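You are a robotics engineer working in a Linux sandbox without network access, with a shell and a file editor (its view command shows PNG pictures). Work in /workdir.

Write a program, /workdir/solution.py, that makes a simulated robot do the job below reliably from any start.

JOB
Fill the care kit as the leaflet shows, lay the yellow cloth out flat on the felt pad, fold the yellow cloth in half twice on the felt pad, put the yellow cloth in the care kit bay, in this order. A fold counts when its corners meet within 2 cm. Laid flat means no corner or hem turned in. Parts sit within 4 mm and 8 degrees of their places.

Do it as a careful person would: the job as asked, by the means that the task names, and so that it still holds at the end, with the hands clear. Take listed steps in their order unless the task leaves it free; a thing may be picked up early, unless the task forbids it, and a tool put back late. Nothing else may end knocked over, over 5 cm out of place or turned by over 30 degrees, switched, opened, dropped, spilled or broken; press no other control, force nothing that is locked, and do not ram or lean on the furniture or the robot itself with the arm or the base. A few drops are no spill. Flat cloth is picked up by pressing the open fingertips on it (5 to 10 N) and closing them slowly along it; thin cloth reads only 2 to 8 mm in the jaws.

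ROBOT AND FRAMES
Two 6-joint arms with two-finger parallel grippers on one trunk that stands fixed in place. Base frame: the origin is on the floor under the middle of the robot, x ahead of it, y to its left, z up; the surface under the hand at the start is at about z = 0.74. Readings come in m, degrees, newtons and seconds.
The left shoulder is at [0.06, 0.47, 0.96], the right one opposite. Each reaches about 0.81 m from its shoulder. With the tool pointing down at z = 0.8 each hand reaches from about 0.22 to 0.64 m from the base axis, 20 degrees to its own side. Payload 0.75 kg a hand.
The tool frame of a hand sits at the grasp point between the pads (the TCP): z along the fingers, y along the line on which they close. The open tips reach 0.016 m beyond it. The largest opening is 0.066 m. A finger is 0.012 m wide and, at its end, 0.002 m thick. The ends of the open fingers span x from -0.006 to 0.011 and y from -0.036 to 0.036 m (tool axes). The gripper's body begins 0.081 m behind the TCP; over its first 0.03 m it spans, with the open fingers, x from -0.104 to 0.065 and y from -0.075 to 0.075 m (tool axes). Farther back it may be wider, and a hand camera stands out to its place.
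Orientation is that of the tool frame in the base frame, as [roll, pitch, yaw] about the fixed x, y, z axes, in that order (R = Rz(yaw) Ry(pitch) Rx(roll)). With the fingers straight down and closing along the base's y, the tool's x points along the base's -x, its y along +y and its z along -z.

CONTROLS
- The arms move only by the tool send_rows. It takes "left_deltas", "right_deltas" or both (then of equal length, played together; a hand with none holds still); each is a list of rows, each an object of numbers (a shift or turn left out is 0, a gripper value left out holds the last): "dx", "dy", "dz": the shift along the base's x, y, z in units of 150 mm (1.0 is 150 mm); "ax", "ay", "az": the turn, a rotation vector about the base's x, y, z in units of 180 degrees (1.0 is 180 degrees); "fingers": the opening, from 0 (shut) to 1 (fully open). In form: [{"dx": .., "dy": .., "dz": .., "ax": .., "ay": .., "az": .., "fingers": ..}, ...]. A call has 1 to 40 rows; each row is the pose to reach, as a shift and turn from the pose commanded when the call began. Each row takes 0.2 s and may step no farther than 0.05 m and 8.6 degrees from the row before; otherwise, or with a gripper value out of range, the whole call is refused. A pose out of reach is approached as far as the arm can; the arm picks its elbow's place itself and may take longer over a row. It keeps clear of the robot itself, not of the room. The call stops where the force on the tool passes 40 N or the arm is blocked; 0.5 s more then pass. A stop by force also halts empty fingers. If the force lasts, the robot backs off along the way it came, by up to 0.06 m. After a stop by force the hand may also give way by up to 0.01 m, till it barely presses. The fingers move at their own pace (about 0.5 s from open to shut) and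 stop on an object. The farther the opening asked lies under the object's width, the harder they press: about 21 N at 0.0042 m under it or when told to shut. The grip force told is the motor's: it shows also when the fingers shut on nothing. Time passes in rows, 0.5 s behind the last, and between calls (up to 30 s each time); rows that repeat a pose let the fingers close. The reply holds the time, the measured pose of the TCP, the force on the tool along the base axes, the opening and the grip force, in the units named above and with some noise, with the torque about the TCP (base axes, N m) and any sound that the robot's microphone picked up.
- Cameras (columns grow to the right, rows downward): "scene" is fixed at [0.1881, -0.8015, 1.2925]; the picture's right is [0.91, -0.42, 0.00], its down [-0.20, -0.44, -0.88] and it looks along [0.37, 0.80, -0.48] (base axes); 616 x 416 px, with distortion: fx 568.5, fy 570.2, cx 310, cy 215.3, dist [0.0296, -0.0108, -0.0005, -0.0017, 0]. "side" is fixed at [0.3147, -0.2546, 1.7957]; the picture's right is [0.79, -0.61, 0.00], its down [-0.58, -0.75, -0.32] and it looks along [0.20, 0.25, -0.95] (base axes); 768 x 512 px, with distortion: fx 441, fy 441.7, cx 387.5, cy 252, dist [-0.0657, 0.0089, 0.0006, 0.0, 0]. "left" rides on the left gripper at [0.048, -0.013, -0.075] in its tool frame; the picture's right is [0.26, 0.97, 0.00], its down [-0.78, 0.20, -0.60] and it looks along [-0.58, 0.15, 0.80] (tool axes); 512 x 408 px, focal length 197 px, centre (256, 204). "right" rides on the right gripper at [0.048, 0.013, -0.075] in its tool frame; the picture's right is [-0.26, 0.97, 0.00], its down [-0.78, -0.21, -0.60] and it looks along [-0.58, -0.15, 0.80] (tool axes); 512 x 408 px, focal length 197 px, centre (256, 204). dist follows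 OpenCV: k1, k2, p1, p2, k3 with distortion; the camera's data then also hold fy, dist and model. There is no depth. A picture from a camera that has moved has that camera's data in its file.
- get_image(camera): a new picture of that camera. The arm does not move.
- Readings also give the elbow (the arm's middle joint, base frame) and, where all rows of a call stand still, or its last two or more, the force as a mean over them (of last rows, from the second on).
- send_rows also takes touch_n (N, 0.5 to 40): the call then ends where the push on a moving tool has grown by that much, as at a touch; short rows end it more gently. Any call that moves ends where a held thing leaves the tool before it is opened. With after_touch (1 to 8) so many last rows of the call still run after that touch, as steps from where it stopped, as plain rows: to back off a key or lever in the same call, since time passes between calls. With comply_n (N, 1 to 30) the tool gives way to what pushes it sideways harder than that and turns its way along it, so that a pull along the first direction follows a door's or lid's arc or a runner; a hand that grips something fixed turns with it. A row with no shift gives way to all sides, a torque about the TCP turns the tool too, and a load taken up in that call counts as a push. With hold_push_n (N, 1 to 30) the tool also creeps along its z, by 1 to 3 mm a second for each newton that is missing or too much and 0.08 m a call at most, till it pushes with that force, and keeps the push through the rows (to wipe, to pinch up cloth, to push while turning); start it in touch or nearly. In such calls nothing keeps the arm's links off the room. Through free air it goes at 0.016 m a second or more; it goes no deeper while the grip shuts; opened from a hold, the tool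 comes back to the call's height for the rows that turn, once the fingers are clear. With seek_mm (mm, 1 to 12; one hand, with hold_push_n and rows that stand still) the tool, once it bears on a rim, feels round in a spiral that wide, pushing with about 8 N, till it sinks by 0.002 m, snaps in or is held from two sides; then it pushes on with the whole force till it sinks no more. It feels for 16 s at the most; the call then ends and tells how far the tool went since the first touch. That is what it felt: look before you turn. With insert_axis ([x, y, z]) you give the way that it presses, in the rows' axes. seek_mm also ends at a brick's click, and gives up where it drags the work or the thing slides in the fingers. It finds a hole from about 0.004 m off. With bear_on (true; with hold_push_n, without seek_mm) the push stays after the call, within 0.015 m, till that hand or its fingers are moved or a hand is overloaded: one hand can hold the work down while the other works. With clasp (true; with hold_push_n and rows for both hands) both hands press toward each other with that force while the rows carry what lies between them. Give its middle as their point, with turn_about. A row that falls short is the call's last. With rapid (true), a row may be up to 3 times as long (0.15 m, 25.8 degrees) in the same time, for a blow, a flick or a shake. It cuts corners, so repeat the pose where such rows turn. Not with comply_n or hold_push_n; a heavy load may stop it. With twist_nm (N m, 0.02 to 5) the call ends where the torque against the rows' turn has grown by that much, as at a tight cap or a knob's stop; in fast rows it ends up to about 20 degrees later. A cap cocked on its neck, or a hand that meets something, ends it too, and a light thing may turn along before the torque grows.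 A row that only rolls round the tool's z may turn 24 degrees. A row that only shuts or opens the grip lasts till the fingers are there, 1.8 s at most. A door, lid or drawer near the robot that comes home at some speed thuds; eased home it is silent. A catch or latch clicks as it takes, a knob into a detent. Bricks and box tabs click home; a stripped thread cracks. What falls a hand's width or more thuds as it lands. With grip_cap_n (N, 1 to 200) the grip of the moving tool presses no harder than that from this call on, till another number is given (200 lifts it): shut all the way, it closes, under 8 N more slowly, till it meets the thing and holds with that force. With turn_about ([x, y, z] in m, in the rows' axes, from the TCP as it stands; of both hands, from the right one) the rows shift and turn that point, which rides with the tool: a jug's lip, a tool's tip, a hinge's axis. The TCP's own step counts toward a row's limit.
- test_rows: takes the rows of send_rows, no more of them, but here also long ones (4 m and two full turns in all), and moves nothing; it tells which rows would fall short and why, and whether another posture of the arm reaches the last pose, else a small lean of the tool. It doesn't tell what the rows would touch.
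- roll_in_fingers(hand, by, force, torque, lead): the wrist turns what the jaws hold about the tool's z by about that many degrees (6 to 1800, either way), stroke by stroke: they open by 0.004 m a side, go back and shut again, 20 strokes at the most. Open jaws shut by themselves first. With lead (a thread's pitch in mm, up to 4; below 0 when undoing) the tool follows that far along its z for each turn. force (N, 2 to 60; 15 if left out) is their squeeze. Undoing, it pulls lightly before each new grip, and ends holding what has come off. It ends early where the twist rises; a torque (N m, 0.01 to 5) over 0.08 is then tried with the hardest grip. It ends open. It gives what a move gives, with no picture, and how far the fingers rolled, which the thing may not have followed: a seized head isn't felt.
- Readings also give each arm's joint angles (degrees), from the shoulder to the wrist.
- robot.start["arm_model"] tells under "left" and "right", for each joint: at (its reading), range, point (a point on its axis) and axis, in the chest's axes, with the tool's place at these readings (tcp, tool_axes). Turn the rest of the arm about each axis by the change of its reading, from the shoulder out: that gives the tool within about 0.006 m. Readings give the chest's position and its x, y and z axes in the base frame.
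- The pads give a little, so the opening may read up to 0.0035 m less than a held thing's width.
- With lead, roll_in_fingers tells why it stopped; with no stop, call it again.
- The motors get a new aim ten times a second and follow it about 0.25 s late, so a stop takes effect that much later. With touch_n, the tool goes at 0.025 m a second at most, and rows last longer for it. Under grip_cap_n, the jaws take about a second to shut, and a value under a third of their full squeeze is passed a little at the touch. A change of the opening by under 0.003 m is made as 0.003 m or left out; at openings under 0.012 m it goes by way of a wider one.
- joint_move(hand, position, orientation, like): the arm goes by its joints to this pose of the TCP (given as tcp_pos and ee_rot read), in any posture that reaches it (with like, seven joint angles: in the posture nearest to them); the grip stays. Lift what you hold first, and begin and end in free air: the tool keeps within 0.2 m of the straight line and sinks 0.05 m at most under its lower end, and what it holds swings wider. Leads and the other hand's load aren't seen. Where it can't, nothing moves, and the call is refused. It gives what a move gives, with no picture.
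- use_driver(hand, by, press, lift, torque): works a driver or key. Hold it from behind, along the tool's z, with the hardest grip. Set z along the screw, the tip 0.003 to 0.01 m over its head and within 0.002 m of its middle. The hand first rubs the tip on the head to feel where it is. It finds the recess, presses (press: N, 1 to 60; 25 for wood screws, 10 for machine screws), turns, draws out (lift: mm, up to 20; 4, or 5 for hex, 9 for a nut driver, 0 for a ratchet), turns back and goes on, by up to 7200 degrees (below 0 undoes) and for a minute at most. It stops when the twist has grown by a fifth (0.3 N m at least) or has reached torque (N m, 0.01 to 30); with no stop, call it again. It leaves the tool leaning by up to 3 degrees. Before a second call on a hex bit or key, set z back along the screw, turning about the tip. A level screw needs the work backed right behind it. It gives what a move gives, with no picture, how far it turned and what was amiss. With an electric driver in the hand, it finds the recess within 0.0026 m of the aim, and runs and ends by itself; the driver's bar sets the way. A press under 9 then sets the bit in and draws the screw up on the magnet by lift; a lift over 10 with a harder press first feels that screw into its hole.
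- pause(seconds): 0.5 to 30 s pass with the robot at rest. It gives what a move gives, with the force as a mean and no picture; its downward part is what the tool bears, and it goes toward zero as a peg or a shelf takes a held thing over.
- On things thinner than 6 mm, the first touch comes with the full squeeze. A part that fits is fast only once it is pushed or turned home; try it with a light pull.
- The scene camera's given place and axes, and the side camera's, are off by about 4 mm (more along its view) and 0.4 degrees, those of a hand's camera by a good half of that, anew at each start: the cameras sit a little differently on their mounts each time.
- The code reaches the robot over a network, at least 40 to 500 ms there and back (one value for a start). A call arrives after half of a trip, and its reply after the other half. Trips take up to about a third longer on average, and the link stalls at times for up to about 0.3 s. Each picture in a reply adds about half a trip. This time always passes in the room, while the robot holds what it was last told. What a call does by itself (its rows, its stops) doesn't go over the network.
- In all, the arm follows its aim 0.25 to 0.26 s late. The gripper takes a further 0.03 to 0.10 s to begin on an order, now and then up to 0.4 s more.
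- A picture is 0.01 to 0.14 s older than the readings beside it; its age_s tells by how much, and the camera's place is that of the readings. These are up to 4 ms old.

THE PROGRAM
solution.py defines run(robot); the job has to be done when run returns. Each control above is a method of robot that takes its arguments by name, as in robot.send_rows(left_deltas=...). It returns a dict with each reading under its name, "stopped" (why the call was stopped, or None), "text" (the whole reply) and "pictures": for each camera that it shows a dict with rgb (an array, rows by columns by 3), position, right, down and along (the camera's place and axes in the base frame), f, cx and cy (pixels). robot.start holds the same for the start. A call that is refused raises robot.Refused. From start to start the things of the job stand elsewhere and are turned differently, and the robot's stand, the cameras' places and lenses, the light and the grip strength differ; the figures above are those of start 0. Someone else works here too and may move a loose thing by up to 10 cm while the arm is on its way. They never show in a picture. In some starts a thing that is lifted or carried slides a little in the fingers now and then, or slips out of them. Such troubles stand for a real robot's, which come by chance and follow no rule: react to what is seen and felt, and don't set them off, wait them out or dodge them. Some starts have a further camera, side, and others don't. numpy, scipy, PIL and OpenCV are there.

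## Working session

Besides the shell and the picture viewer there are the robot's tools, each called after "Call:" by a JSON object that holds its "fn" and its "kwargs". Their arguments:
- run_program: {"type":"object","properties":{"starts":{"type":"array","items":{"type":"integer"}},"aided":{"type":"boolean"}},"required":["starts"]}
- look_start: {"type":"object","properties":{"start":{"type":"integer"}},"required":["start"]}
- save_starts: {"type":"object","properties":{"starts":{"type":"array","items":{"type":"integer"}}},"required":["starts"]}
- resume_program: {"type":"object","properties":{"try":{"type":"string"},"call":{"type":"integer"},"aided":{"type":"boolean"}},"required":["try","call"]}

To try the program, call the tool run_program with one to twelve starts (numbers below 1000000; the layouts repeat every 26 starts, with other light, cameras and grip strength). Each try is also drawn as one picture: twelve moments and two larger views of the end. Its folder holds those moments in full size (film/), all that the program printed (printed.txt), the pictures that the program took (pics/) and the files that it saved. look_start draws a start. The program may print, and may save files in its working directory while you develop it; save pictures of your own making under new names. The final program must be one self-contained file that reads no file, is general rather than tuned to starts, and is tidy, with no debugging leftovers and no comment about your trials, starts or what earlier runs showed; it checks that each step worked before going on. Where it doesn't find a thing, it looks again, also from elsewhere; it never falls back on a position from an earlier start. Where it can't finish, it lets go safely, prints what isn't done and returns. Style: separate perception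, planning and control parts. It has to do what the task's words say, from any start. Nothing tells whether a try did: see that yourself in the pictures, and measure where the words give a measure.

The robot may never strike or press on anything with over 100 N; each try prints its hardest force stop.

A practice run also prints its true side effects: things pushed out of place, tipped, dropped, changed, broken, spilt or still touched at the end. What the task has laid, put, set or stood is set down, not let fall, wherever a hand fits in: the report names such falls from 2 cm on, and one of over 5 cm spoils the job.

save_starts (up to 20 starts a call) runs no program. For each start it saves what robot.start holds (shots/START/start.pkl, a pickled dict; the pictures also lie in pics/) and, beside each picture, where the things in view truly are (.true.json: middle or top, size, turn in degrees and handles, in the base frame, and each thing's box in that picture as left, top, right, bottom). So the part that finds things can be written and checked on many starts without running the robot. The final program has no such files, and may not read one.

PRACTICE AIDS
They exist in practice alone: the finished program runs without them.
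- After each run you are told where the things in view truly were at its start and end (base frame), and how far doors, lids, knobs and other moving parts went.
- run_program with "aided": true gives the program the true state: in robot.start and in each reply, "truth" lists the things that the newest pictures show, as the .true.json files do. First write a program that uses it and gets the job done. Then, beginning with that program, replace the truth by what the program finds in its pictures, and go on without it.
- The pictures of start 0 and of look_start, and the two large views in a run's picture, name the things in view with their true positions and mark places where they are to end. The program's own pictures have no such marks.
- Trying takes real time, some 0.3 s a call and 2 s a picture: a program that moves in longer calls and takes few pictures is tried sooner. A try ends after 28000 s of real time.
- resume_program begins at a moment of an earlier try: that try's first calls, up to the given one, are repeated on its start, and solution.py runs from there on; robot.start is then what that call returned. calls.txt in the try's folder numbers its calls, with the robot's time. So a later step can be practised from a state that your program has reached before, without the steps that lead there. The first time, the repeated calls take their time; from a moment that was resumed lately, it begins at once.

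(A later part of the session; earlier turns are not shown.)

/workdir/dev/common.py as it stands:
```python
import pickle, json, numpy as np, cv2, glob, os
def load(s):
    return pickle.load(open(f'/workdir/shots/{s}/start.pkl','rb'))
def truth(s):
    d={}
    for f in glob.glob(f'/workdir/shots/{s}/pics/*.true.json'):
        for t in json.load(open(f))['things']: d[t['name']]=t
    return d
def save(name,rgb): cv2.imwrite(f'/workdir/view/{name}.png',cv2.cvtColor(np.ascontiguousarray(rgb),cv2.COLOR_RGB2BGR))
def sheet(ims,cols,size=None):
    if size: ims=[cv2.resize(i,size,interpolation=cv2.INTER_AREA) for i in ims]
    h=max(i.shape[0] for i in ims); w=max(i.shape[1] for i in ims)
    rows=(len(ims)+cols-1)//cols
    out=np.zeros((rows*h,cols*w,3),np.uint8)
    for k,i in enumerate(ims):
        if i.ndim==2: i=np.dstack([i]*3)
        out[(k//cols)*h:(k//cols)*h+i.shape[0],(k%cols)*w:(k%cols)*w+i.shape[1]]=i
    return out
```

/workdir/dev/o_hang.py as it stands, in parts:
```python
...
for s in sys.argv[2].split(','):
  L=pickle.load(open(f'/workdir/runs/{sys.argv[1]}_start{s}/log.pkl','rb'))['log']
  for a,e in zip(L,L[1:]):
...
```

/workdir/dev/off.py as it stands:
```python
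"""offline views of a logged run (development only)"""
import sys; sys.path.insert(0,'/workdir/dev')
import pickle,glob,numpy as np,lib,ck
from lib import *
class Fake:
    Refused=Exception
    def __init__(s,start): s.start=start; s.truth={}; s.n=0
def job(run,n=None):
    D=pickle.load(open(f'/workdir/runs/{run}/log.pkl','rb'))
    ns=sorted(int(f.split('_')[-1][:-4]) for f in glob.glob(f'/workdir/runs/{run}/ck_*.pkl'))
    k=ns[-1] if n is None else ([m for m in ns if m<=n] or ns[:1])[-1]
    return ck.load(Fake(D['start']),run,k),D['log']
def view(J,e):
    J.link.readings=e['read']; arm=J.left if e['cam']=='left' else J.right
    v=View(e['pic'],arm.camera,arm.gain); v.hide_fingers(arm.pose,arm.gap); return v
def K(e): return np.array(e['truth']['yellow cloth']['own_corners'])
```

```bash
cd /workdir/dev; cat raw.py o_tri.py; for s in 0 4 5 6 13; do echo == $s; sed -n '/fold_once/,/put_down/p' ../runs/102_start$s/log.txt | grep -v -E "^ck|reg " | head -12 | cut -c1-150; done
```

```text
"""raw pictures by call number or tag: raw.py run sel,sel cols [width]"""
import sys; from common import *
runs=sorted(glob.glob('/workdir/runs/*'))[-1:] if sys.argv[1]=='last' else sum([sorted(glob.glob(f"/workdir/runs/{r}"+("" if "start" in r else "*"))) for r in sys.argv[1].split(',')],[])
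w=int(sys.argv[4]) if len(sys.argv)>4 else 400; ims=[]
for r in runs:
  for e in pickle.load(open(r+'/log.pkl','rb'))['log']:
    if str(e['n']) in sys.argv[2].split(',') or e['tag'] in sys.argv[2].split(','):
        im=e['pic']['rgb']
        if os.environ.get('CROP'): im=eval('im['+os.environ['CROP']+']')
        im=cv2.resize(im,(w,w*im.shape[0]//im.shape[1]),interpolation=cv2.INTER_AREA); cv2.putText(im,f"{os.path.basename(r).replace('start','')} {e['n']} {e['cam']} {e['tag']}",(4,14),0,.45,(255,0,0),1); ims.append(im)
h=max(i.shape[0] for i in ims); ims=[np.pad(i,((0,h-i.shape[0]),(0,0),(0,0))) for i in ims]
b=sheet(ims,int(sys.argv[3]))
if os.environ.get('ADD'):
    a=cv2.imread('/workdir/view/a.png')[...,::-1]; b=np.vstack([np.pad(i,((0,0),(0,max(a.shape[1],b.shape[1])-i.shape[1]),(0,0))) for i in (a,b)])
save('a',b)
"""SHOW pictures of a batch by tag: o_tri.py run tag,tag cols size"""
import sys; from common import *
ims=[]; size=int(sys.argv[4])
for r in sorted(glob.glob(f'/workdir/runs/{sys.argv[1]}*')):
    L=pickle.load(open(r+'/log.pkl','rb'))['log']; tags={e['n']:e['tag'] for e in L}; last=None
    for f in sorted(glob.glob(r+'/show_*.png')):
        n=int(f[-8:-4])
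        if tags.get(n) in sys.argv[2].split(','):
            im=cv2.imread(f)[...,::-1].copy(); cv2.putText(im,r.split('start')[1]+':'+str(n),(2,292),0,.7,(255,255,255),2); ims.append(cv2.resize(im,(size,size),interpolation=cv2.INTER_AREA))
print(len(ims)); save('a',sheet(ims,int(sys.argv[3])))
== 0
[145] t=232 fold_once
  choose 0.8 [[58.0, 64.0, 44.0, -7.0, 51.0, 18.0], [28.0, 33.0, 104.0, 0.0, 43.0, -14.0]]
  pinch right 0.2 [-26, -18, -19] [-1.0, 4.0, 3.0] gap 0.0024
  pinch left 0.5 [-20, 26, -19] [2.0, -0.0, 1.0] gap 0.0028
lane [0.41  0.199 0.743] 0 0.0
  span 0.215
lane [0.41  0.199 0.743] 0 0.0
[166] t=268 lower_hem
  below [([31.0, 142.0, -3.0], 1.6, [-6, 14, -18]), ([-19.0, -126.0, -3.0], 1.6, [2, 0, -4])]
lane [0.41  0.199 0.743] 0 0.0
  span 0.217
lane [0.41  0.199 0.743] 0 0.0
== 4
[196] t=397 fold_once
  choose 6.1 [[61.0, 66.0, 50.0, -22.0, 20.0, 28.0], [18.0, 34.0, 103.0, 0.0, 43.0, -31.0]]
  pinch right None [-23, -7, -5] [3.0, 1.0, 6.0] gap 0.0033
  pinch left 0.4 [-12, 15, -20] [1.0, 4.0, 3.0] gap 0.0026
lane [0.407 0.237 0.743] 0 0.1
  span 0.216
lane [0.417 0.237 0.743] 0 0.0
[217] t=439 lower_hem
  below [([-1.0, 151.0, -3.0], 0.4, [3, 1, -5]), ([17.0, -137.0, -3.0], 1.7, [13, -26, -4])]
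lane [0.408 0.237 0.743] 0 0.1
  span 0.219
lane [0.408 0.247 0.743] 0 0.0
== 5
[159] t=266 fold_once
  choose 0.9 [[58.0, 64.0, 45.0, -9.0, 48.0, 20.0], [27.0, 34.0, 102.0, 0.0, 44.0, -24.0]]
  pinch right 0.9 [-19, -29, -26] [-1.0, 3.0, 3.0] gap 0.0022
  pinch left 0.5 [-22, 21, -4] [3.0, 3.0, 1.0] gap 0.0026
lane [0.415 0.192 0.743] -1 0.0
  span 0.211
lane [0.415 0.192 0.743] -1 0.0
[180] t=302 lower_hem
  below [None, ([-42.0, -118.0, -3.0], 1.1, [-28, -17, -4])]
lane [0.415 0.192 0.743] -1 0.0
  span 0.209
lane [0.415 0.192 0.743] -1 0.0
== 6
[225] t=474 fold_once
  choose 0.6 [[55.0, 61.0, 49.0, -2.0, 56.0, 9.0], [32.0, 32.0, 106.0, 3.0, 34.0, -14.0]]
  pinch right 0.7 [-17, -25, -26] [0.0, 2.0, 2.0] gap 0.0027
  pinch left 0.4 [-21, 19, -21] [3.0, -0.0, 4.0] gap 0.0027
lane [0.41  0.147 0.743] 0 0.0
  span 0.208
lane [0.41  0.147 0.743] 0 0.0
[246] t=518 lower_hem
  below [([-2.0, 118.0, -3.0], 1.2, [-16, 0, -17]), ([21.0, -139.0, -3.0], 0.4, [-3, -3, -5])]
lane [0.41  0.147 0.743] 0 0.0
  span 0.212
lane [0.41  0.147 0.743] 0 0.0
== 13
[137] t=227 fold_once
  choose 3.8 [[57.0, 67.0, 47.0, -24.0, 25.0, 32.0], [20.0, 42.0, 85.0, 0.0, 52.0, -38.0]]
  pinch right None [-19, -21, -17] [-3.0, 5.0, 6.0] gap 0.003
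  pinch left 0.4 [-5, 14, -17] [3.0, 5.0, 2.0] gap 0.003
lane [0.456 0.193 0.743] 0 0.0
  span 0.214
lane [0.466 0.193 0.743] 0 0.0
[159] t=266 lower_hem
MISHAP a pose on the way is out of reach
[159] t=266 put_down
```

```bash
cd /workdir/dev; cat > o_lh.py <<'EOF'
from off import *
from common import save,sheet
import sys
ims=[]
for s in sys.argv[2].split(','):
    run=f'{sys.argv[1]}_start{s}'; J,L=job(run)
    es=[e for e in L if e['tag']=='lower_hem' or (e['tag']=='hang')]
    i=[k for k,e in enumerate(es) if e['tag']=='lower_hem']
    if not i: continue
    for e in es[i[0]-1:i[0]+5]:
        im=e['pic']['rgb']
        if e['cam']=='scene': im=im[20:330,130:520]
        im=cv2.resize(np.ascontiguousarray(im),(320,255),interpolation=cv2.INTER_AREA)
        cv2.putText(im,f"{s}:{e['n']}",(2,14),0,.5,(255,0,0),1); ims.append(im)
save('a',sheet(ims,6))
EOF
python o_lh.py 102 0,4,5,6
```

```text
(no output)
```

View /workdir/view/a.png

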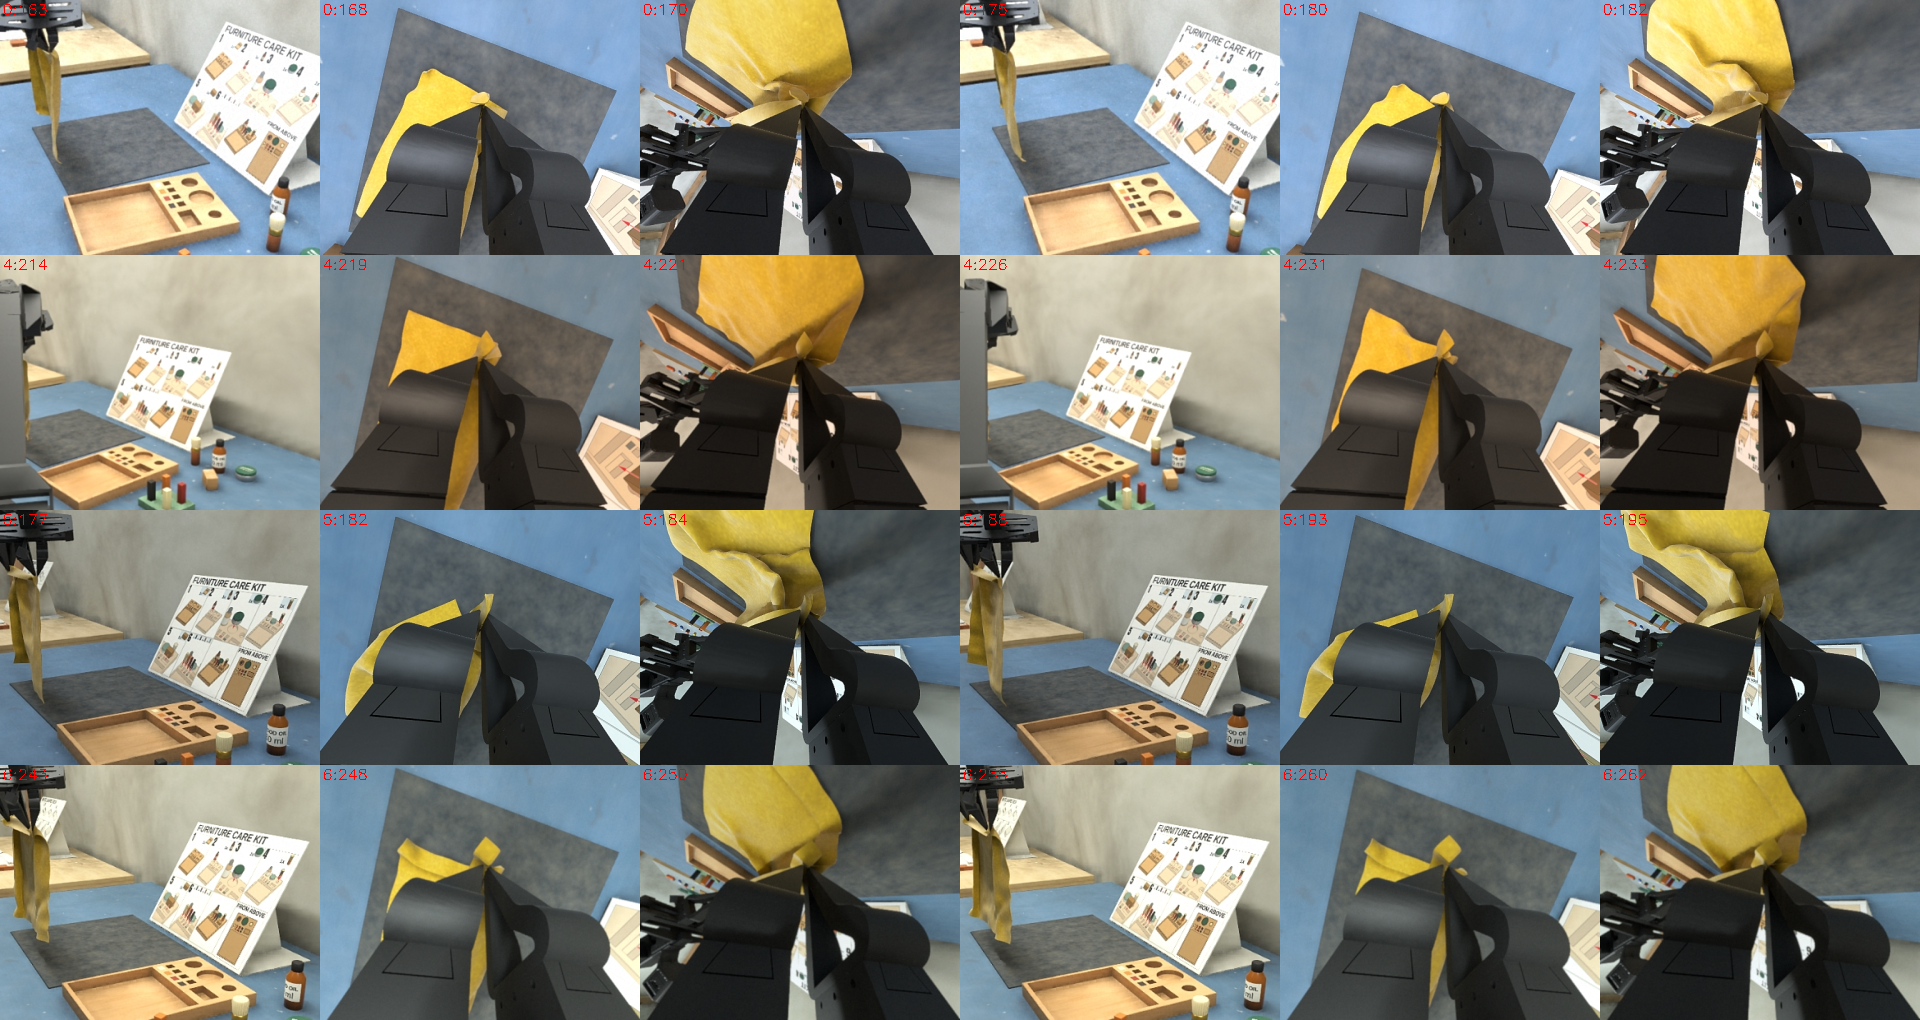

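```bash
cd /workdir/dev; cat o_nb.py; grep -h -B1 -E "^  tip" ../runs/102_start*/log.txt | grep tip | awk '{printf "%s ", $0; if (NR%5==0) print ""}' | sed 's/  */ /g; s/tip //g'; echo; for s in 1 16 8 2; do grep -B7 -m1 "STOPPED.*force" ../runs/102_start$s/log.txt | cut -c1-130; done; python o_nb.py 102
```

```text
from off import *
from common import save,sheet
import re,sys
lib.LOG=lambda *a:None
ims=[]
for run in sorted(glob.glob(f'/workdir/runs/{sys.argv[1]}_*')):
    run=run.split('/')[-1]; s=run.split('start')[1]; J,L=job(run); txt=open(f'/workdir/runs/{run}/log.txt').read()
    for a in J.arms: a.kin.limits[0,1]=78*DEG
    for m in re.finditer(r'\[(\d+)\] t=\d+ take_neighbour\n.*?span (\S+)\nlane \[ *(\S+) +(\S+) +\S+ *\] (\d+)(.*?)(?=\[\d+\] t=)',txt,re.S):
        n=int(m[1]); es=[e for e in L if e['n']>n and e['tag']=='take_neighbour' and e['cam']=='right']
        if not es or es[0]['n']>n+25: continue
        e=es[0]; v=view(J,e); v.hide_arm(J.left); c=Cloth([v],J.scene); lane=upright(float(m[3]),float(m[4]),TABLE,int(m[5])*DEG); held=tip_of(J.left.pose)
        k=c.corner_near(lane.apply([0,.14,0]),.08); ok=neighbour(c,held,J.right,J.scene)
        size,half=210,.2; mid=lane.apply([.1,0.03,0])
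        g=np.stack(np.meshgrid(np.linspace(mid[1]+half,mid[1]-half,size),np.linspace(mid[0]+half,mid[0]-half,size)),-1)[...,::-1]; g=np.dstack([g,np.full((size,size),FELT)])
        im=np.clip(sample(v.rgb,v.project(g))*.85,0,255).astype(np.uint8).copy()
        px=lambda p:tuple(np.round([(mid[1]+half-p[1])/2/half*(size-1),(mid[0]+half-p[0])/2/half*(size-1)]).astype(int).tolist())
        for q in K(e): cv2.circle(im,px(q),2,(255,0,0) if q[2]<FELT+.02 else (0,0,255),-1)
        T=lambda t,y,col=(255,255,255):cv2.putText(im,t,(2,y),0,.42,col,1)
        T(f"{s}:{n} {m[2]}",12,(0,255,0) if ok else (255,80,80))
        if k:
            cv2.line(im,px(k.point),px(pinch_spot(k,J.scene).p),(0,255,0),1); sp=pinch_spot(k,J.scene)
            T(f"c{pinch_cost(J.right,k,J.scene):.0f} f{k.flaw:.1f} d{np.linalg.norm(k.point-held):.3f} a{wrap(bearing(held-k.point)-bearing(k.inward))/DEG:.0f} l{k.lengths[1]:.2f}",26)
            T(f"{sp.p[:2].round(2)} {sp.yaw/DEG:.0f}",200)
        ims.append(im)
save('a',sheet(ims,9))
 [ 0.05 -0.03 -0. ] 0.6 0.2 [ 0.13 -0.04 -0. ] 1.9 1.9 [ 0.12 -0.06 -0. ] 1.3 1.7 [ 0.13 -0.01 0. ] 18.3 1.0 [ 0.03 -0.02 0. ] 1.1 0.0 
 [ 0.08 0.02 -0. ] 0.5 0.3 [ 0.15 -0.03 0. ] 1.3 2.9 [ 0.16 -0.02 0. ] 1.5 2.9 [0.22 0.02 0. ] inf inf [0.21 0.01 0. ] inf inf 
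 [ 0.21 -0.06 0. ] 1.5 inf [ 0.2 -0.05 0. ] 1.3 inf [ 0.21 -0. 0. ] 1.6 inf [ 0.19 -0.01 0. ] 1.4 inf [ 0.34 0.01 -0. ] 2.1 inf 
 [ 0.34 0.01 -0. ] 1.9 inf [ 0.15 -0.02 -0. ] 1.4 4.8 [ 0.13 -0.01 0. ] inf 1.0 [ 0.07 0.03 -0. ] 0.5 0.2 [-0.01 0.01 -0. ] 0.4 0.0 
 [ 0.07 -0.03 -0. ] 1.6 0.6 [ 0.07 -0.05 -0. ] 2.7 inf [ 0.09 -0.03 -0. ] 0.5 1.5 [ 0.06 -0.01 -0. ] 0.5 0.4 [ 0.09 -0.02 -0. ] 0.5 0.7 
 [ 0.02 0.01 -0. ] 1.0 0.0 [ 0.09 -0.02 0. ] inf 0.4 [ 0.06 0.04 -0. ] 0.5 0.2 [ 0.02 -0.03 -0. ] 0.9 inf [ 0. -0.03 -0. ] 0.6 inf 
 [0.24 0. 0. ] 1.2 inf [ 0.23 0.01 -0. ] 1.4 inf [ 0.21 -0.02 0. ] 1.2 inf [ 0.2 -0.03 -0. ] 1.4 inf [ 0.21 -0.06 0. ] 2.8 inf 
 [ 0.24 -0.1 0. ] 2.2 inf [ 0.27 -0.07 0. ] 2.9 inf [ 0.27 -0.07 0. ] 2.7 inf [ 0.28 -0.09 0. ] 1.8 inf [ 0.29 -0.09 0. ] 1.8 inf 
 [ 0.08 -0. 0. ] 1.9 0.8 [ 0.08 -0.01 0. ] 1.7 0.9 [ 0.17 -0. -0. ] 0.7 inf [ 0.17 0.01 -0. ] 1.5 inf [ 0.25 0.04 -0. ] 0.8 inf 
 [ 0.24 -0.04 0. ] 1.4 inf [ 0.24 -0.01 -0. ] 1.5 inf [ 0.24 -0. -0. ] 1.1 inf [ 0.22 0.02 -0. ] 0.3 inf [ 0.21 0.02 -0. ] 0.4 inf 
 [ 0.07 -0.04 -0. ] 2.4 0.3 [ 0.01 -0.05 -0. ] 0.4 0.1 [ 0.03 -0.03 0. ] 0.9 0.1 [ 0.14 0.04 -0. ] 1.6 3.7 [0.15 0.05 0. ] 1.4 6.0 
 [ 0.08 -0.03 -0. ] 0.3 0.7 [ 0.06 -0. -0. ] 0.5 0.3 [-0.01 -0. -0. ] 0.6 inf [-0.01 0.01 -0. ] 0.5 0.0 [ 0.09 -0.03 -0. ] 0.6 0.8 
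 [ 0.01 0.06 -0. ] 0.2 0.0 [0.14 0.07 0. ] 3.7 1.8 [ 0.13 -0.05 0. ] 3.9 2.1 [ 0.02 -0.07 0. ] 1.9 0.1 [ 0.03 -0.06 0. ] 1.4 0.2 
 [ 0.06 -0. 0. ] inf 0.0 [ 0.08 -0.03 -0. ] 0.4 0.6 [ 0.03 -0.06 0. ] 1.7 0.1 [ 0.04 -0.07 0. ] 1.3 0.4 [ 0.07 -0.04 0. ] 0.9 0.9 
 [ 0.06 -0.07 -0. ] 0.4 0.8 [ 0.07 0.04 -0. ] 1.1 0.4 [ 0.06 -0.01 -0. ] 1.5 0.0 [ 0.05 -0.01 0. ] 1.0 0.0 [ 0.02 0.05 -0. ] 0.7 0.0 
 [ 0.16 -0. -0. ] 2.8 0.0 [ 0.15 0.01 -0. ] 2.7 0.0 [0.17 0.06 0. ] 3.2 0.0 [ 0.15 0.05 -0. ] 2.0 0.0 
lane [0.404 0.007 0.743] 55 0.1
[88] t=142 take_lowest
lane [ 0.3  -0.02  0.74] 82 0.3
  tip [ 0.15 -0.03  0.  ] 1.3 2.9
lane [ 0.3  -0.02  0.74] 82 0.3
  tip [ 0.16 -0.02  0.  ] 1.5 2.9
  choose 5.8 [[66.0, 65.0, 51.0, -3.0, 20.0, 4.0]]
  STOPPED stopped (right hand): the force on the tool passed its limit at 40 N (
   reg right pad r0 sup 0.50 n 33 chi 0.7
[99] t=175 take_lowest
lane [ 0.29 -0.01  0.74] 77 1.1
  tip [ 0.02 -0.03 -0.  ] 0.9 inf
lane [ 0.29 -0.01  0.74] 77 1.1
  tip [ 0.   -0.03 -0.  ] 0.6 inf
  choose 0.3 [[60.0, 52.0, 67.0, -1.0, 49.0, 6.0]]
  STOPPED stopped in row 4 (right hand): the force on the tool passed its limit 
   reg left tray r0 sup 0.77 n 117 chi 1.6
  pinch left None [29, 35, -1] [3.0, -0.0, 3.0] gap 0.0021
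[115] t=201 take_lowest
lane [0.29 0.   0.74] 77 2.8
  tip [ 0.06 -0.07 -0.  ] 0.4 0.8
  choose 0.8 [[58.0, 64.0, 43.0, 9.0, 54.0, -27.0]]
   reg right pad r0 sup 0.58 n 46 chi 6.2
  STOPPED stopped in row 9 (right hand): the force on the tool passed its limit 
  pinch left 0.9 [13, -5, -24] [-1.0, -3.0, 2.0] gap 0.0073
[358] t=785 take_neighbour
lane [0.422 0.001 0.743] 56 6.9
  span 0.311
lane [ 0.432 -0.009  0.743] 56 11.9
   reg right pad r0 sup 0.73 n 47 chi 2.2
  choose 1.3 [[62.0, 65.0, 44.0, -16.0, 49.0, 37.0]]
  STOPPED stopped in row 8 (right hand): the force on the tool passed its limit 
```

View /workdir/view/a.png

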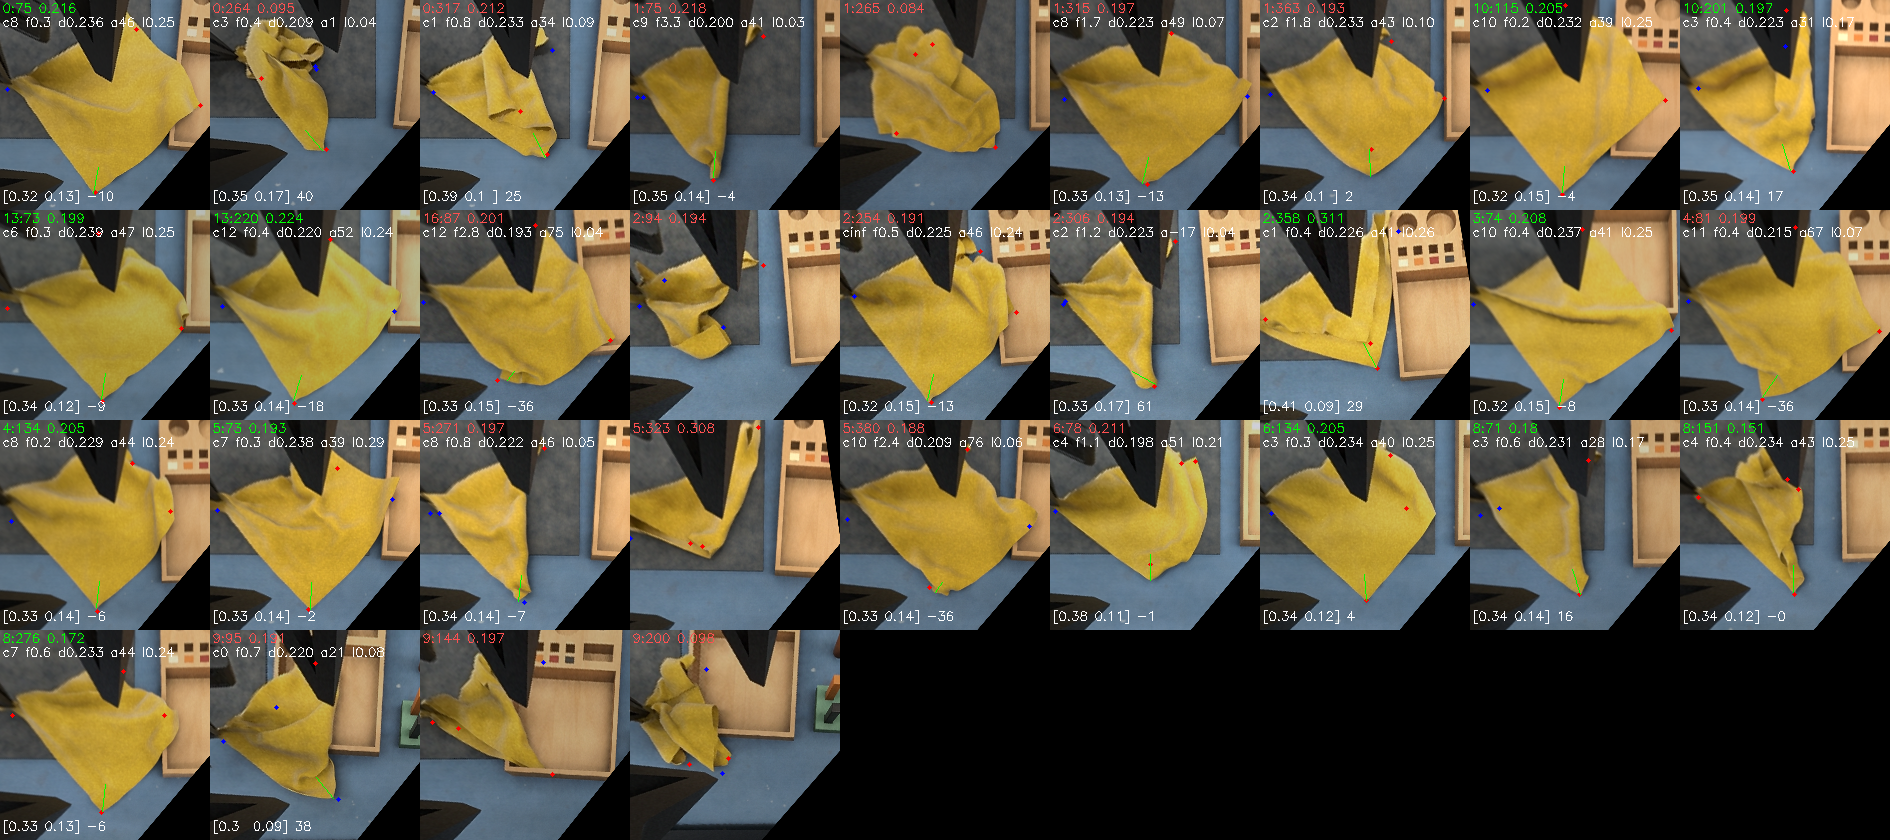

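```bash
cd /workdir/dev; grep -E "^shape|  slide|^\[" ../runs/102_start3/log.txt | tail -32 | grep -v "^\[" | cut -c1-118; ls ../runs/102_start0 | grep ck_ | tr '\n' ' '; sed -n 98,104p ../runs/102_start1/calls.txt | cut -c1-200; cat > /tmp/t.py <<'EOF'
from off import *
J,L=job('102_start1')
for e in L:
    if 95<e['n']<112: print(e['n'],e['cam'],e['read']['right_joint angles'],e['read']['left_joint angles'],e['read']['left_tcp_pos'],e['read']['right_tcp_pos'])
EOF
PYTHONPATH=. python /tmp/t.py
```

```text
  slide [0.514 0.344 0.744] [0.137 0.017 0.   ] -11
shape 0.985 [280. 282.] [279, 282, 276, 268] 0.98 [0.5, 0.6, 0.7, 0.4] [[2, -2], [9, -6], [7, -2], [6, -2]] (0.99, [[0
  slide [0.449 0.298 0.745] [-0.142 -0.071 -0.   ] -15
shape 0.968 [280. 279.] [263, 273, 273, 271] 0.97 [inf, inf, inf, 0.3] [[20, -5], [12, -11], [4, -3], [6, -3]] (0.99, 
  slide [0.439 0.391 0.744] [0.    0.088 0.   ] -15
shape 0.979 [276. 283.] [272, 280, 276, 269] 0.98 [0.5, 0.4, 0.6, 0.5] [[4, 1], [8, -4], [7, -1], [6, -4]] (0.99, [[0,
  slide [0.536 0.373 0.744] [ 0.13  -0.006  0.   ] -18
shape 0.99 [282. 282.] [281, 277, 271, 270] 0.98 [0.6, 0.7, 0.7, 0.5] [[2, -2], [10, -7], [2, -4], [7, -1]] (0.99, [[0
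  slide [0.472 0.367 0.745] [-0.019 -0.001  0.   ] -19
shape 0.992 [282. 282.] [275, 278, 276, 275] 0.98 [0.5, 0.5, 0.8, 0.5] [[3, -1], [10, -5], [8, -1], [6, -2]] (0.99, [[
  slide [0.656 0.344 0.745] [ 0.02  -0.005  0.   ] -18
shape 0.99 [282. 281.] [281, 278, 270, 270] 0.98 [0.7, 0.7, 0.6, 0.5] [[2, -2], [11, -6], [1, -3], [6, -2]] (0.99, [[0
  slide [0.475 0.366 0.745] [-0.021  0.     0.   ] -19
shape 0.992 [281. 282.] [274, 274, 274, 275] 0.98 [0.5, 0.6, 0.8, 0.5] [[3, -2], [10, -5], [5, -4], [5, -1]] (1.0, [[0
  slide [0.65  0.364 0.745] [ 0.018 -0.     0.   ] -18
shape 0.988 [281. 282.] [279, 277, 271, 269] 0.98 [0.5, 0.6, 0.7, 0.5] [[2, -1], [10, -6], [1, -3], [6, -1]] (1.0, [[0
  slide [0.472 0.369 0.745] [-0.02   0.001  0.   ] -19
shape 0.991 [282. 282.] [274, 278, 276, 274] 0.98 [0.4, 0.6, 0.7, 0.5] [[4, 0], [9, -6], [8, -1], [6, -1]] (1.0, [[0, 
  slide [0.648 0.362 0.745] [ 0.021 -0.001  0.   ] -19
shape 0.987 [281. 282.] [278, 276, 271, 269] 0.98 [0.4, 0.5, 0.5, 0.5] [[2, -1], [9, -5], [2, -3], [6, -1]] (0.99, [[0
  slide [0.474 0.373 0.745] [-0.023  0.002  0.   ] -20
ck_109.pkl ck_122.pkl ck_133.pkl ck_143.pkl ck_210.pkl ck_25.pkl ck_352.pkl ck_353.pkl 98 173.4 s send_rows
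99 175.6 s joint_move
100 175.6 s get_image
101 177.2 s send_rows
102 179.2 s joint_move
103 180.2 s joint_move
104 182.0 s send_rowsTraceback (most recent call last):
  File "/tmp/t.py", line 1, in <module>
    from off import *
  File "/workdir/dev/off.py", line 3, in <module>
    import pickle,glob,numpy as np,lib,ck
  File "/workdir/dev/lib.py", line 6, in <module>
    import cv2
ModuleNotFoundError: No module named 'cv2'
```

Call:
{"fn": "resume_program", "kwargs": {"try": "102_start0", "call": 1}}

```text
start 0: the program crashed; ended at 2 s after 0 calls; force stops 0; side effects: none; picture: runs/103_start0/film.png
truly, at the start (base frame, m): care kit tray middle [0.501, -0.112, 0.753], turned -95.0 degrees; small oil bottle middle [0.746, -0.207, 0.783], turned -114.0 degrees; beeswax tin middle [0.707, -0.355, 0.752], turned -89.0 degrees; round wax dauber middle [0.672, -0.287, 0.776], turned -94.0 degrees; cork rubbing block middle [0.628, -0.389, 0.756], turned -110.0 degrees; cream filler stick middle [0.456, -0.35, 0.774], turned -77.0 degrees; orange filler stick middle [0.485, -0.291, 0.774], turned -77.0 degrees; red filler stick middle [0.496, -0.34, 0.774], turned -77.0 degrees; black filler stick middle [0.444, -0.301, 0.774], turned -77.0 degrees; yellow cloth middle [0.54, 0.24, 0.763], its own corners [[0.505, 0.229, 0.744], [0.56, 0.159, 0.744], [0.48, 0.21, 0.769], [0.612, 0.332, 0.748]], 20% lying open; felt pad top [0.555, 0.215, 0.743], turned -90.0 degrees; care kit bay top [0.448, -0.107, 0.746], turned -95.0 degrees; wax stick block middle [0.47, -0.32, 0.749], turned -77.0 degrees
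truly, at the end (base frame, m): care kit tray middle [0.501, -0.112, 0.753], turned -95.0 degrees; small oil bottle middle [0.746, -0.207, 0.783], turned -114.0 degrees; beeswax tin middle [0.707, -0.355, 0.752], turned -89.0 degrees; round wax dauber middle [0.672, -0.287, 0.776], turned -94.0 degrees; cork rubbing block middle [0.628, -0.389, 0.756], turned -110.0 degrees; cream filler stick middle [0.456, -0.35, 0.774], turned -77.0 degrees; orange filler stick middle [0.485, -0.291, 0.774], turned -77.0 degrees; red filler stick middle [0.496, -0.34, 0.774], turned -77.0 degrees; black filler stick middle [0.444, -0.301, 0.774], turned -77.0 degrees; yellow cloth middle [0.54, 0.24, 0.763], its own corners [[0.505, 0.229, 0.744], [0.56, 0.159, 0.744], [0.48, 0.21, 0.769], [0.612, 0.332, 0.748]], 20% lying open; felt pad top [0.555, 0.215, 0.743], turned -90.0 degrees; care kit bay top [0.448, -0.107, 0.746], turned -95.0 degrees; wax stick block middle [0.47, -0.32, 0.749], turned -77.0 degrees
Traceback (most recent call last):
  File "/workdir/dev/cz.py", line 43, in run_
    else: J=Job(r)
            ~~~^^^
  File "/workdir/dev/lib.py", line 2086, in __init__
    self.left, self.right = self.arms = [Arm(self.link, hand, self.calibration) for hand in ("left", "right")]
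                                         ~~~^^^^^^^^^^^^^^^^^^^^^^^^^^^^^^^^^^^
  File "/workdir/dev/lib.py", line 866, in __init__
    self.mount = self._read_pose().inverse() @ camera_pose(start["pictures"][hand])
                                                           ~~~~~~~~~~~~~~~~~^^^^^^
KeyError: 'left'
```

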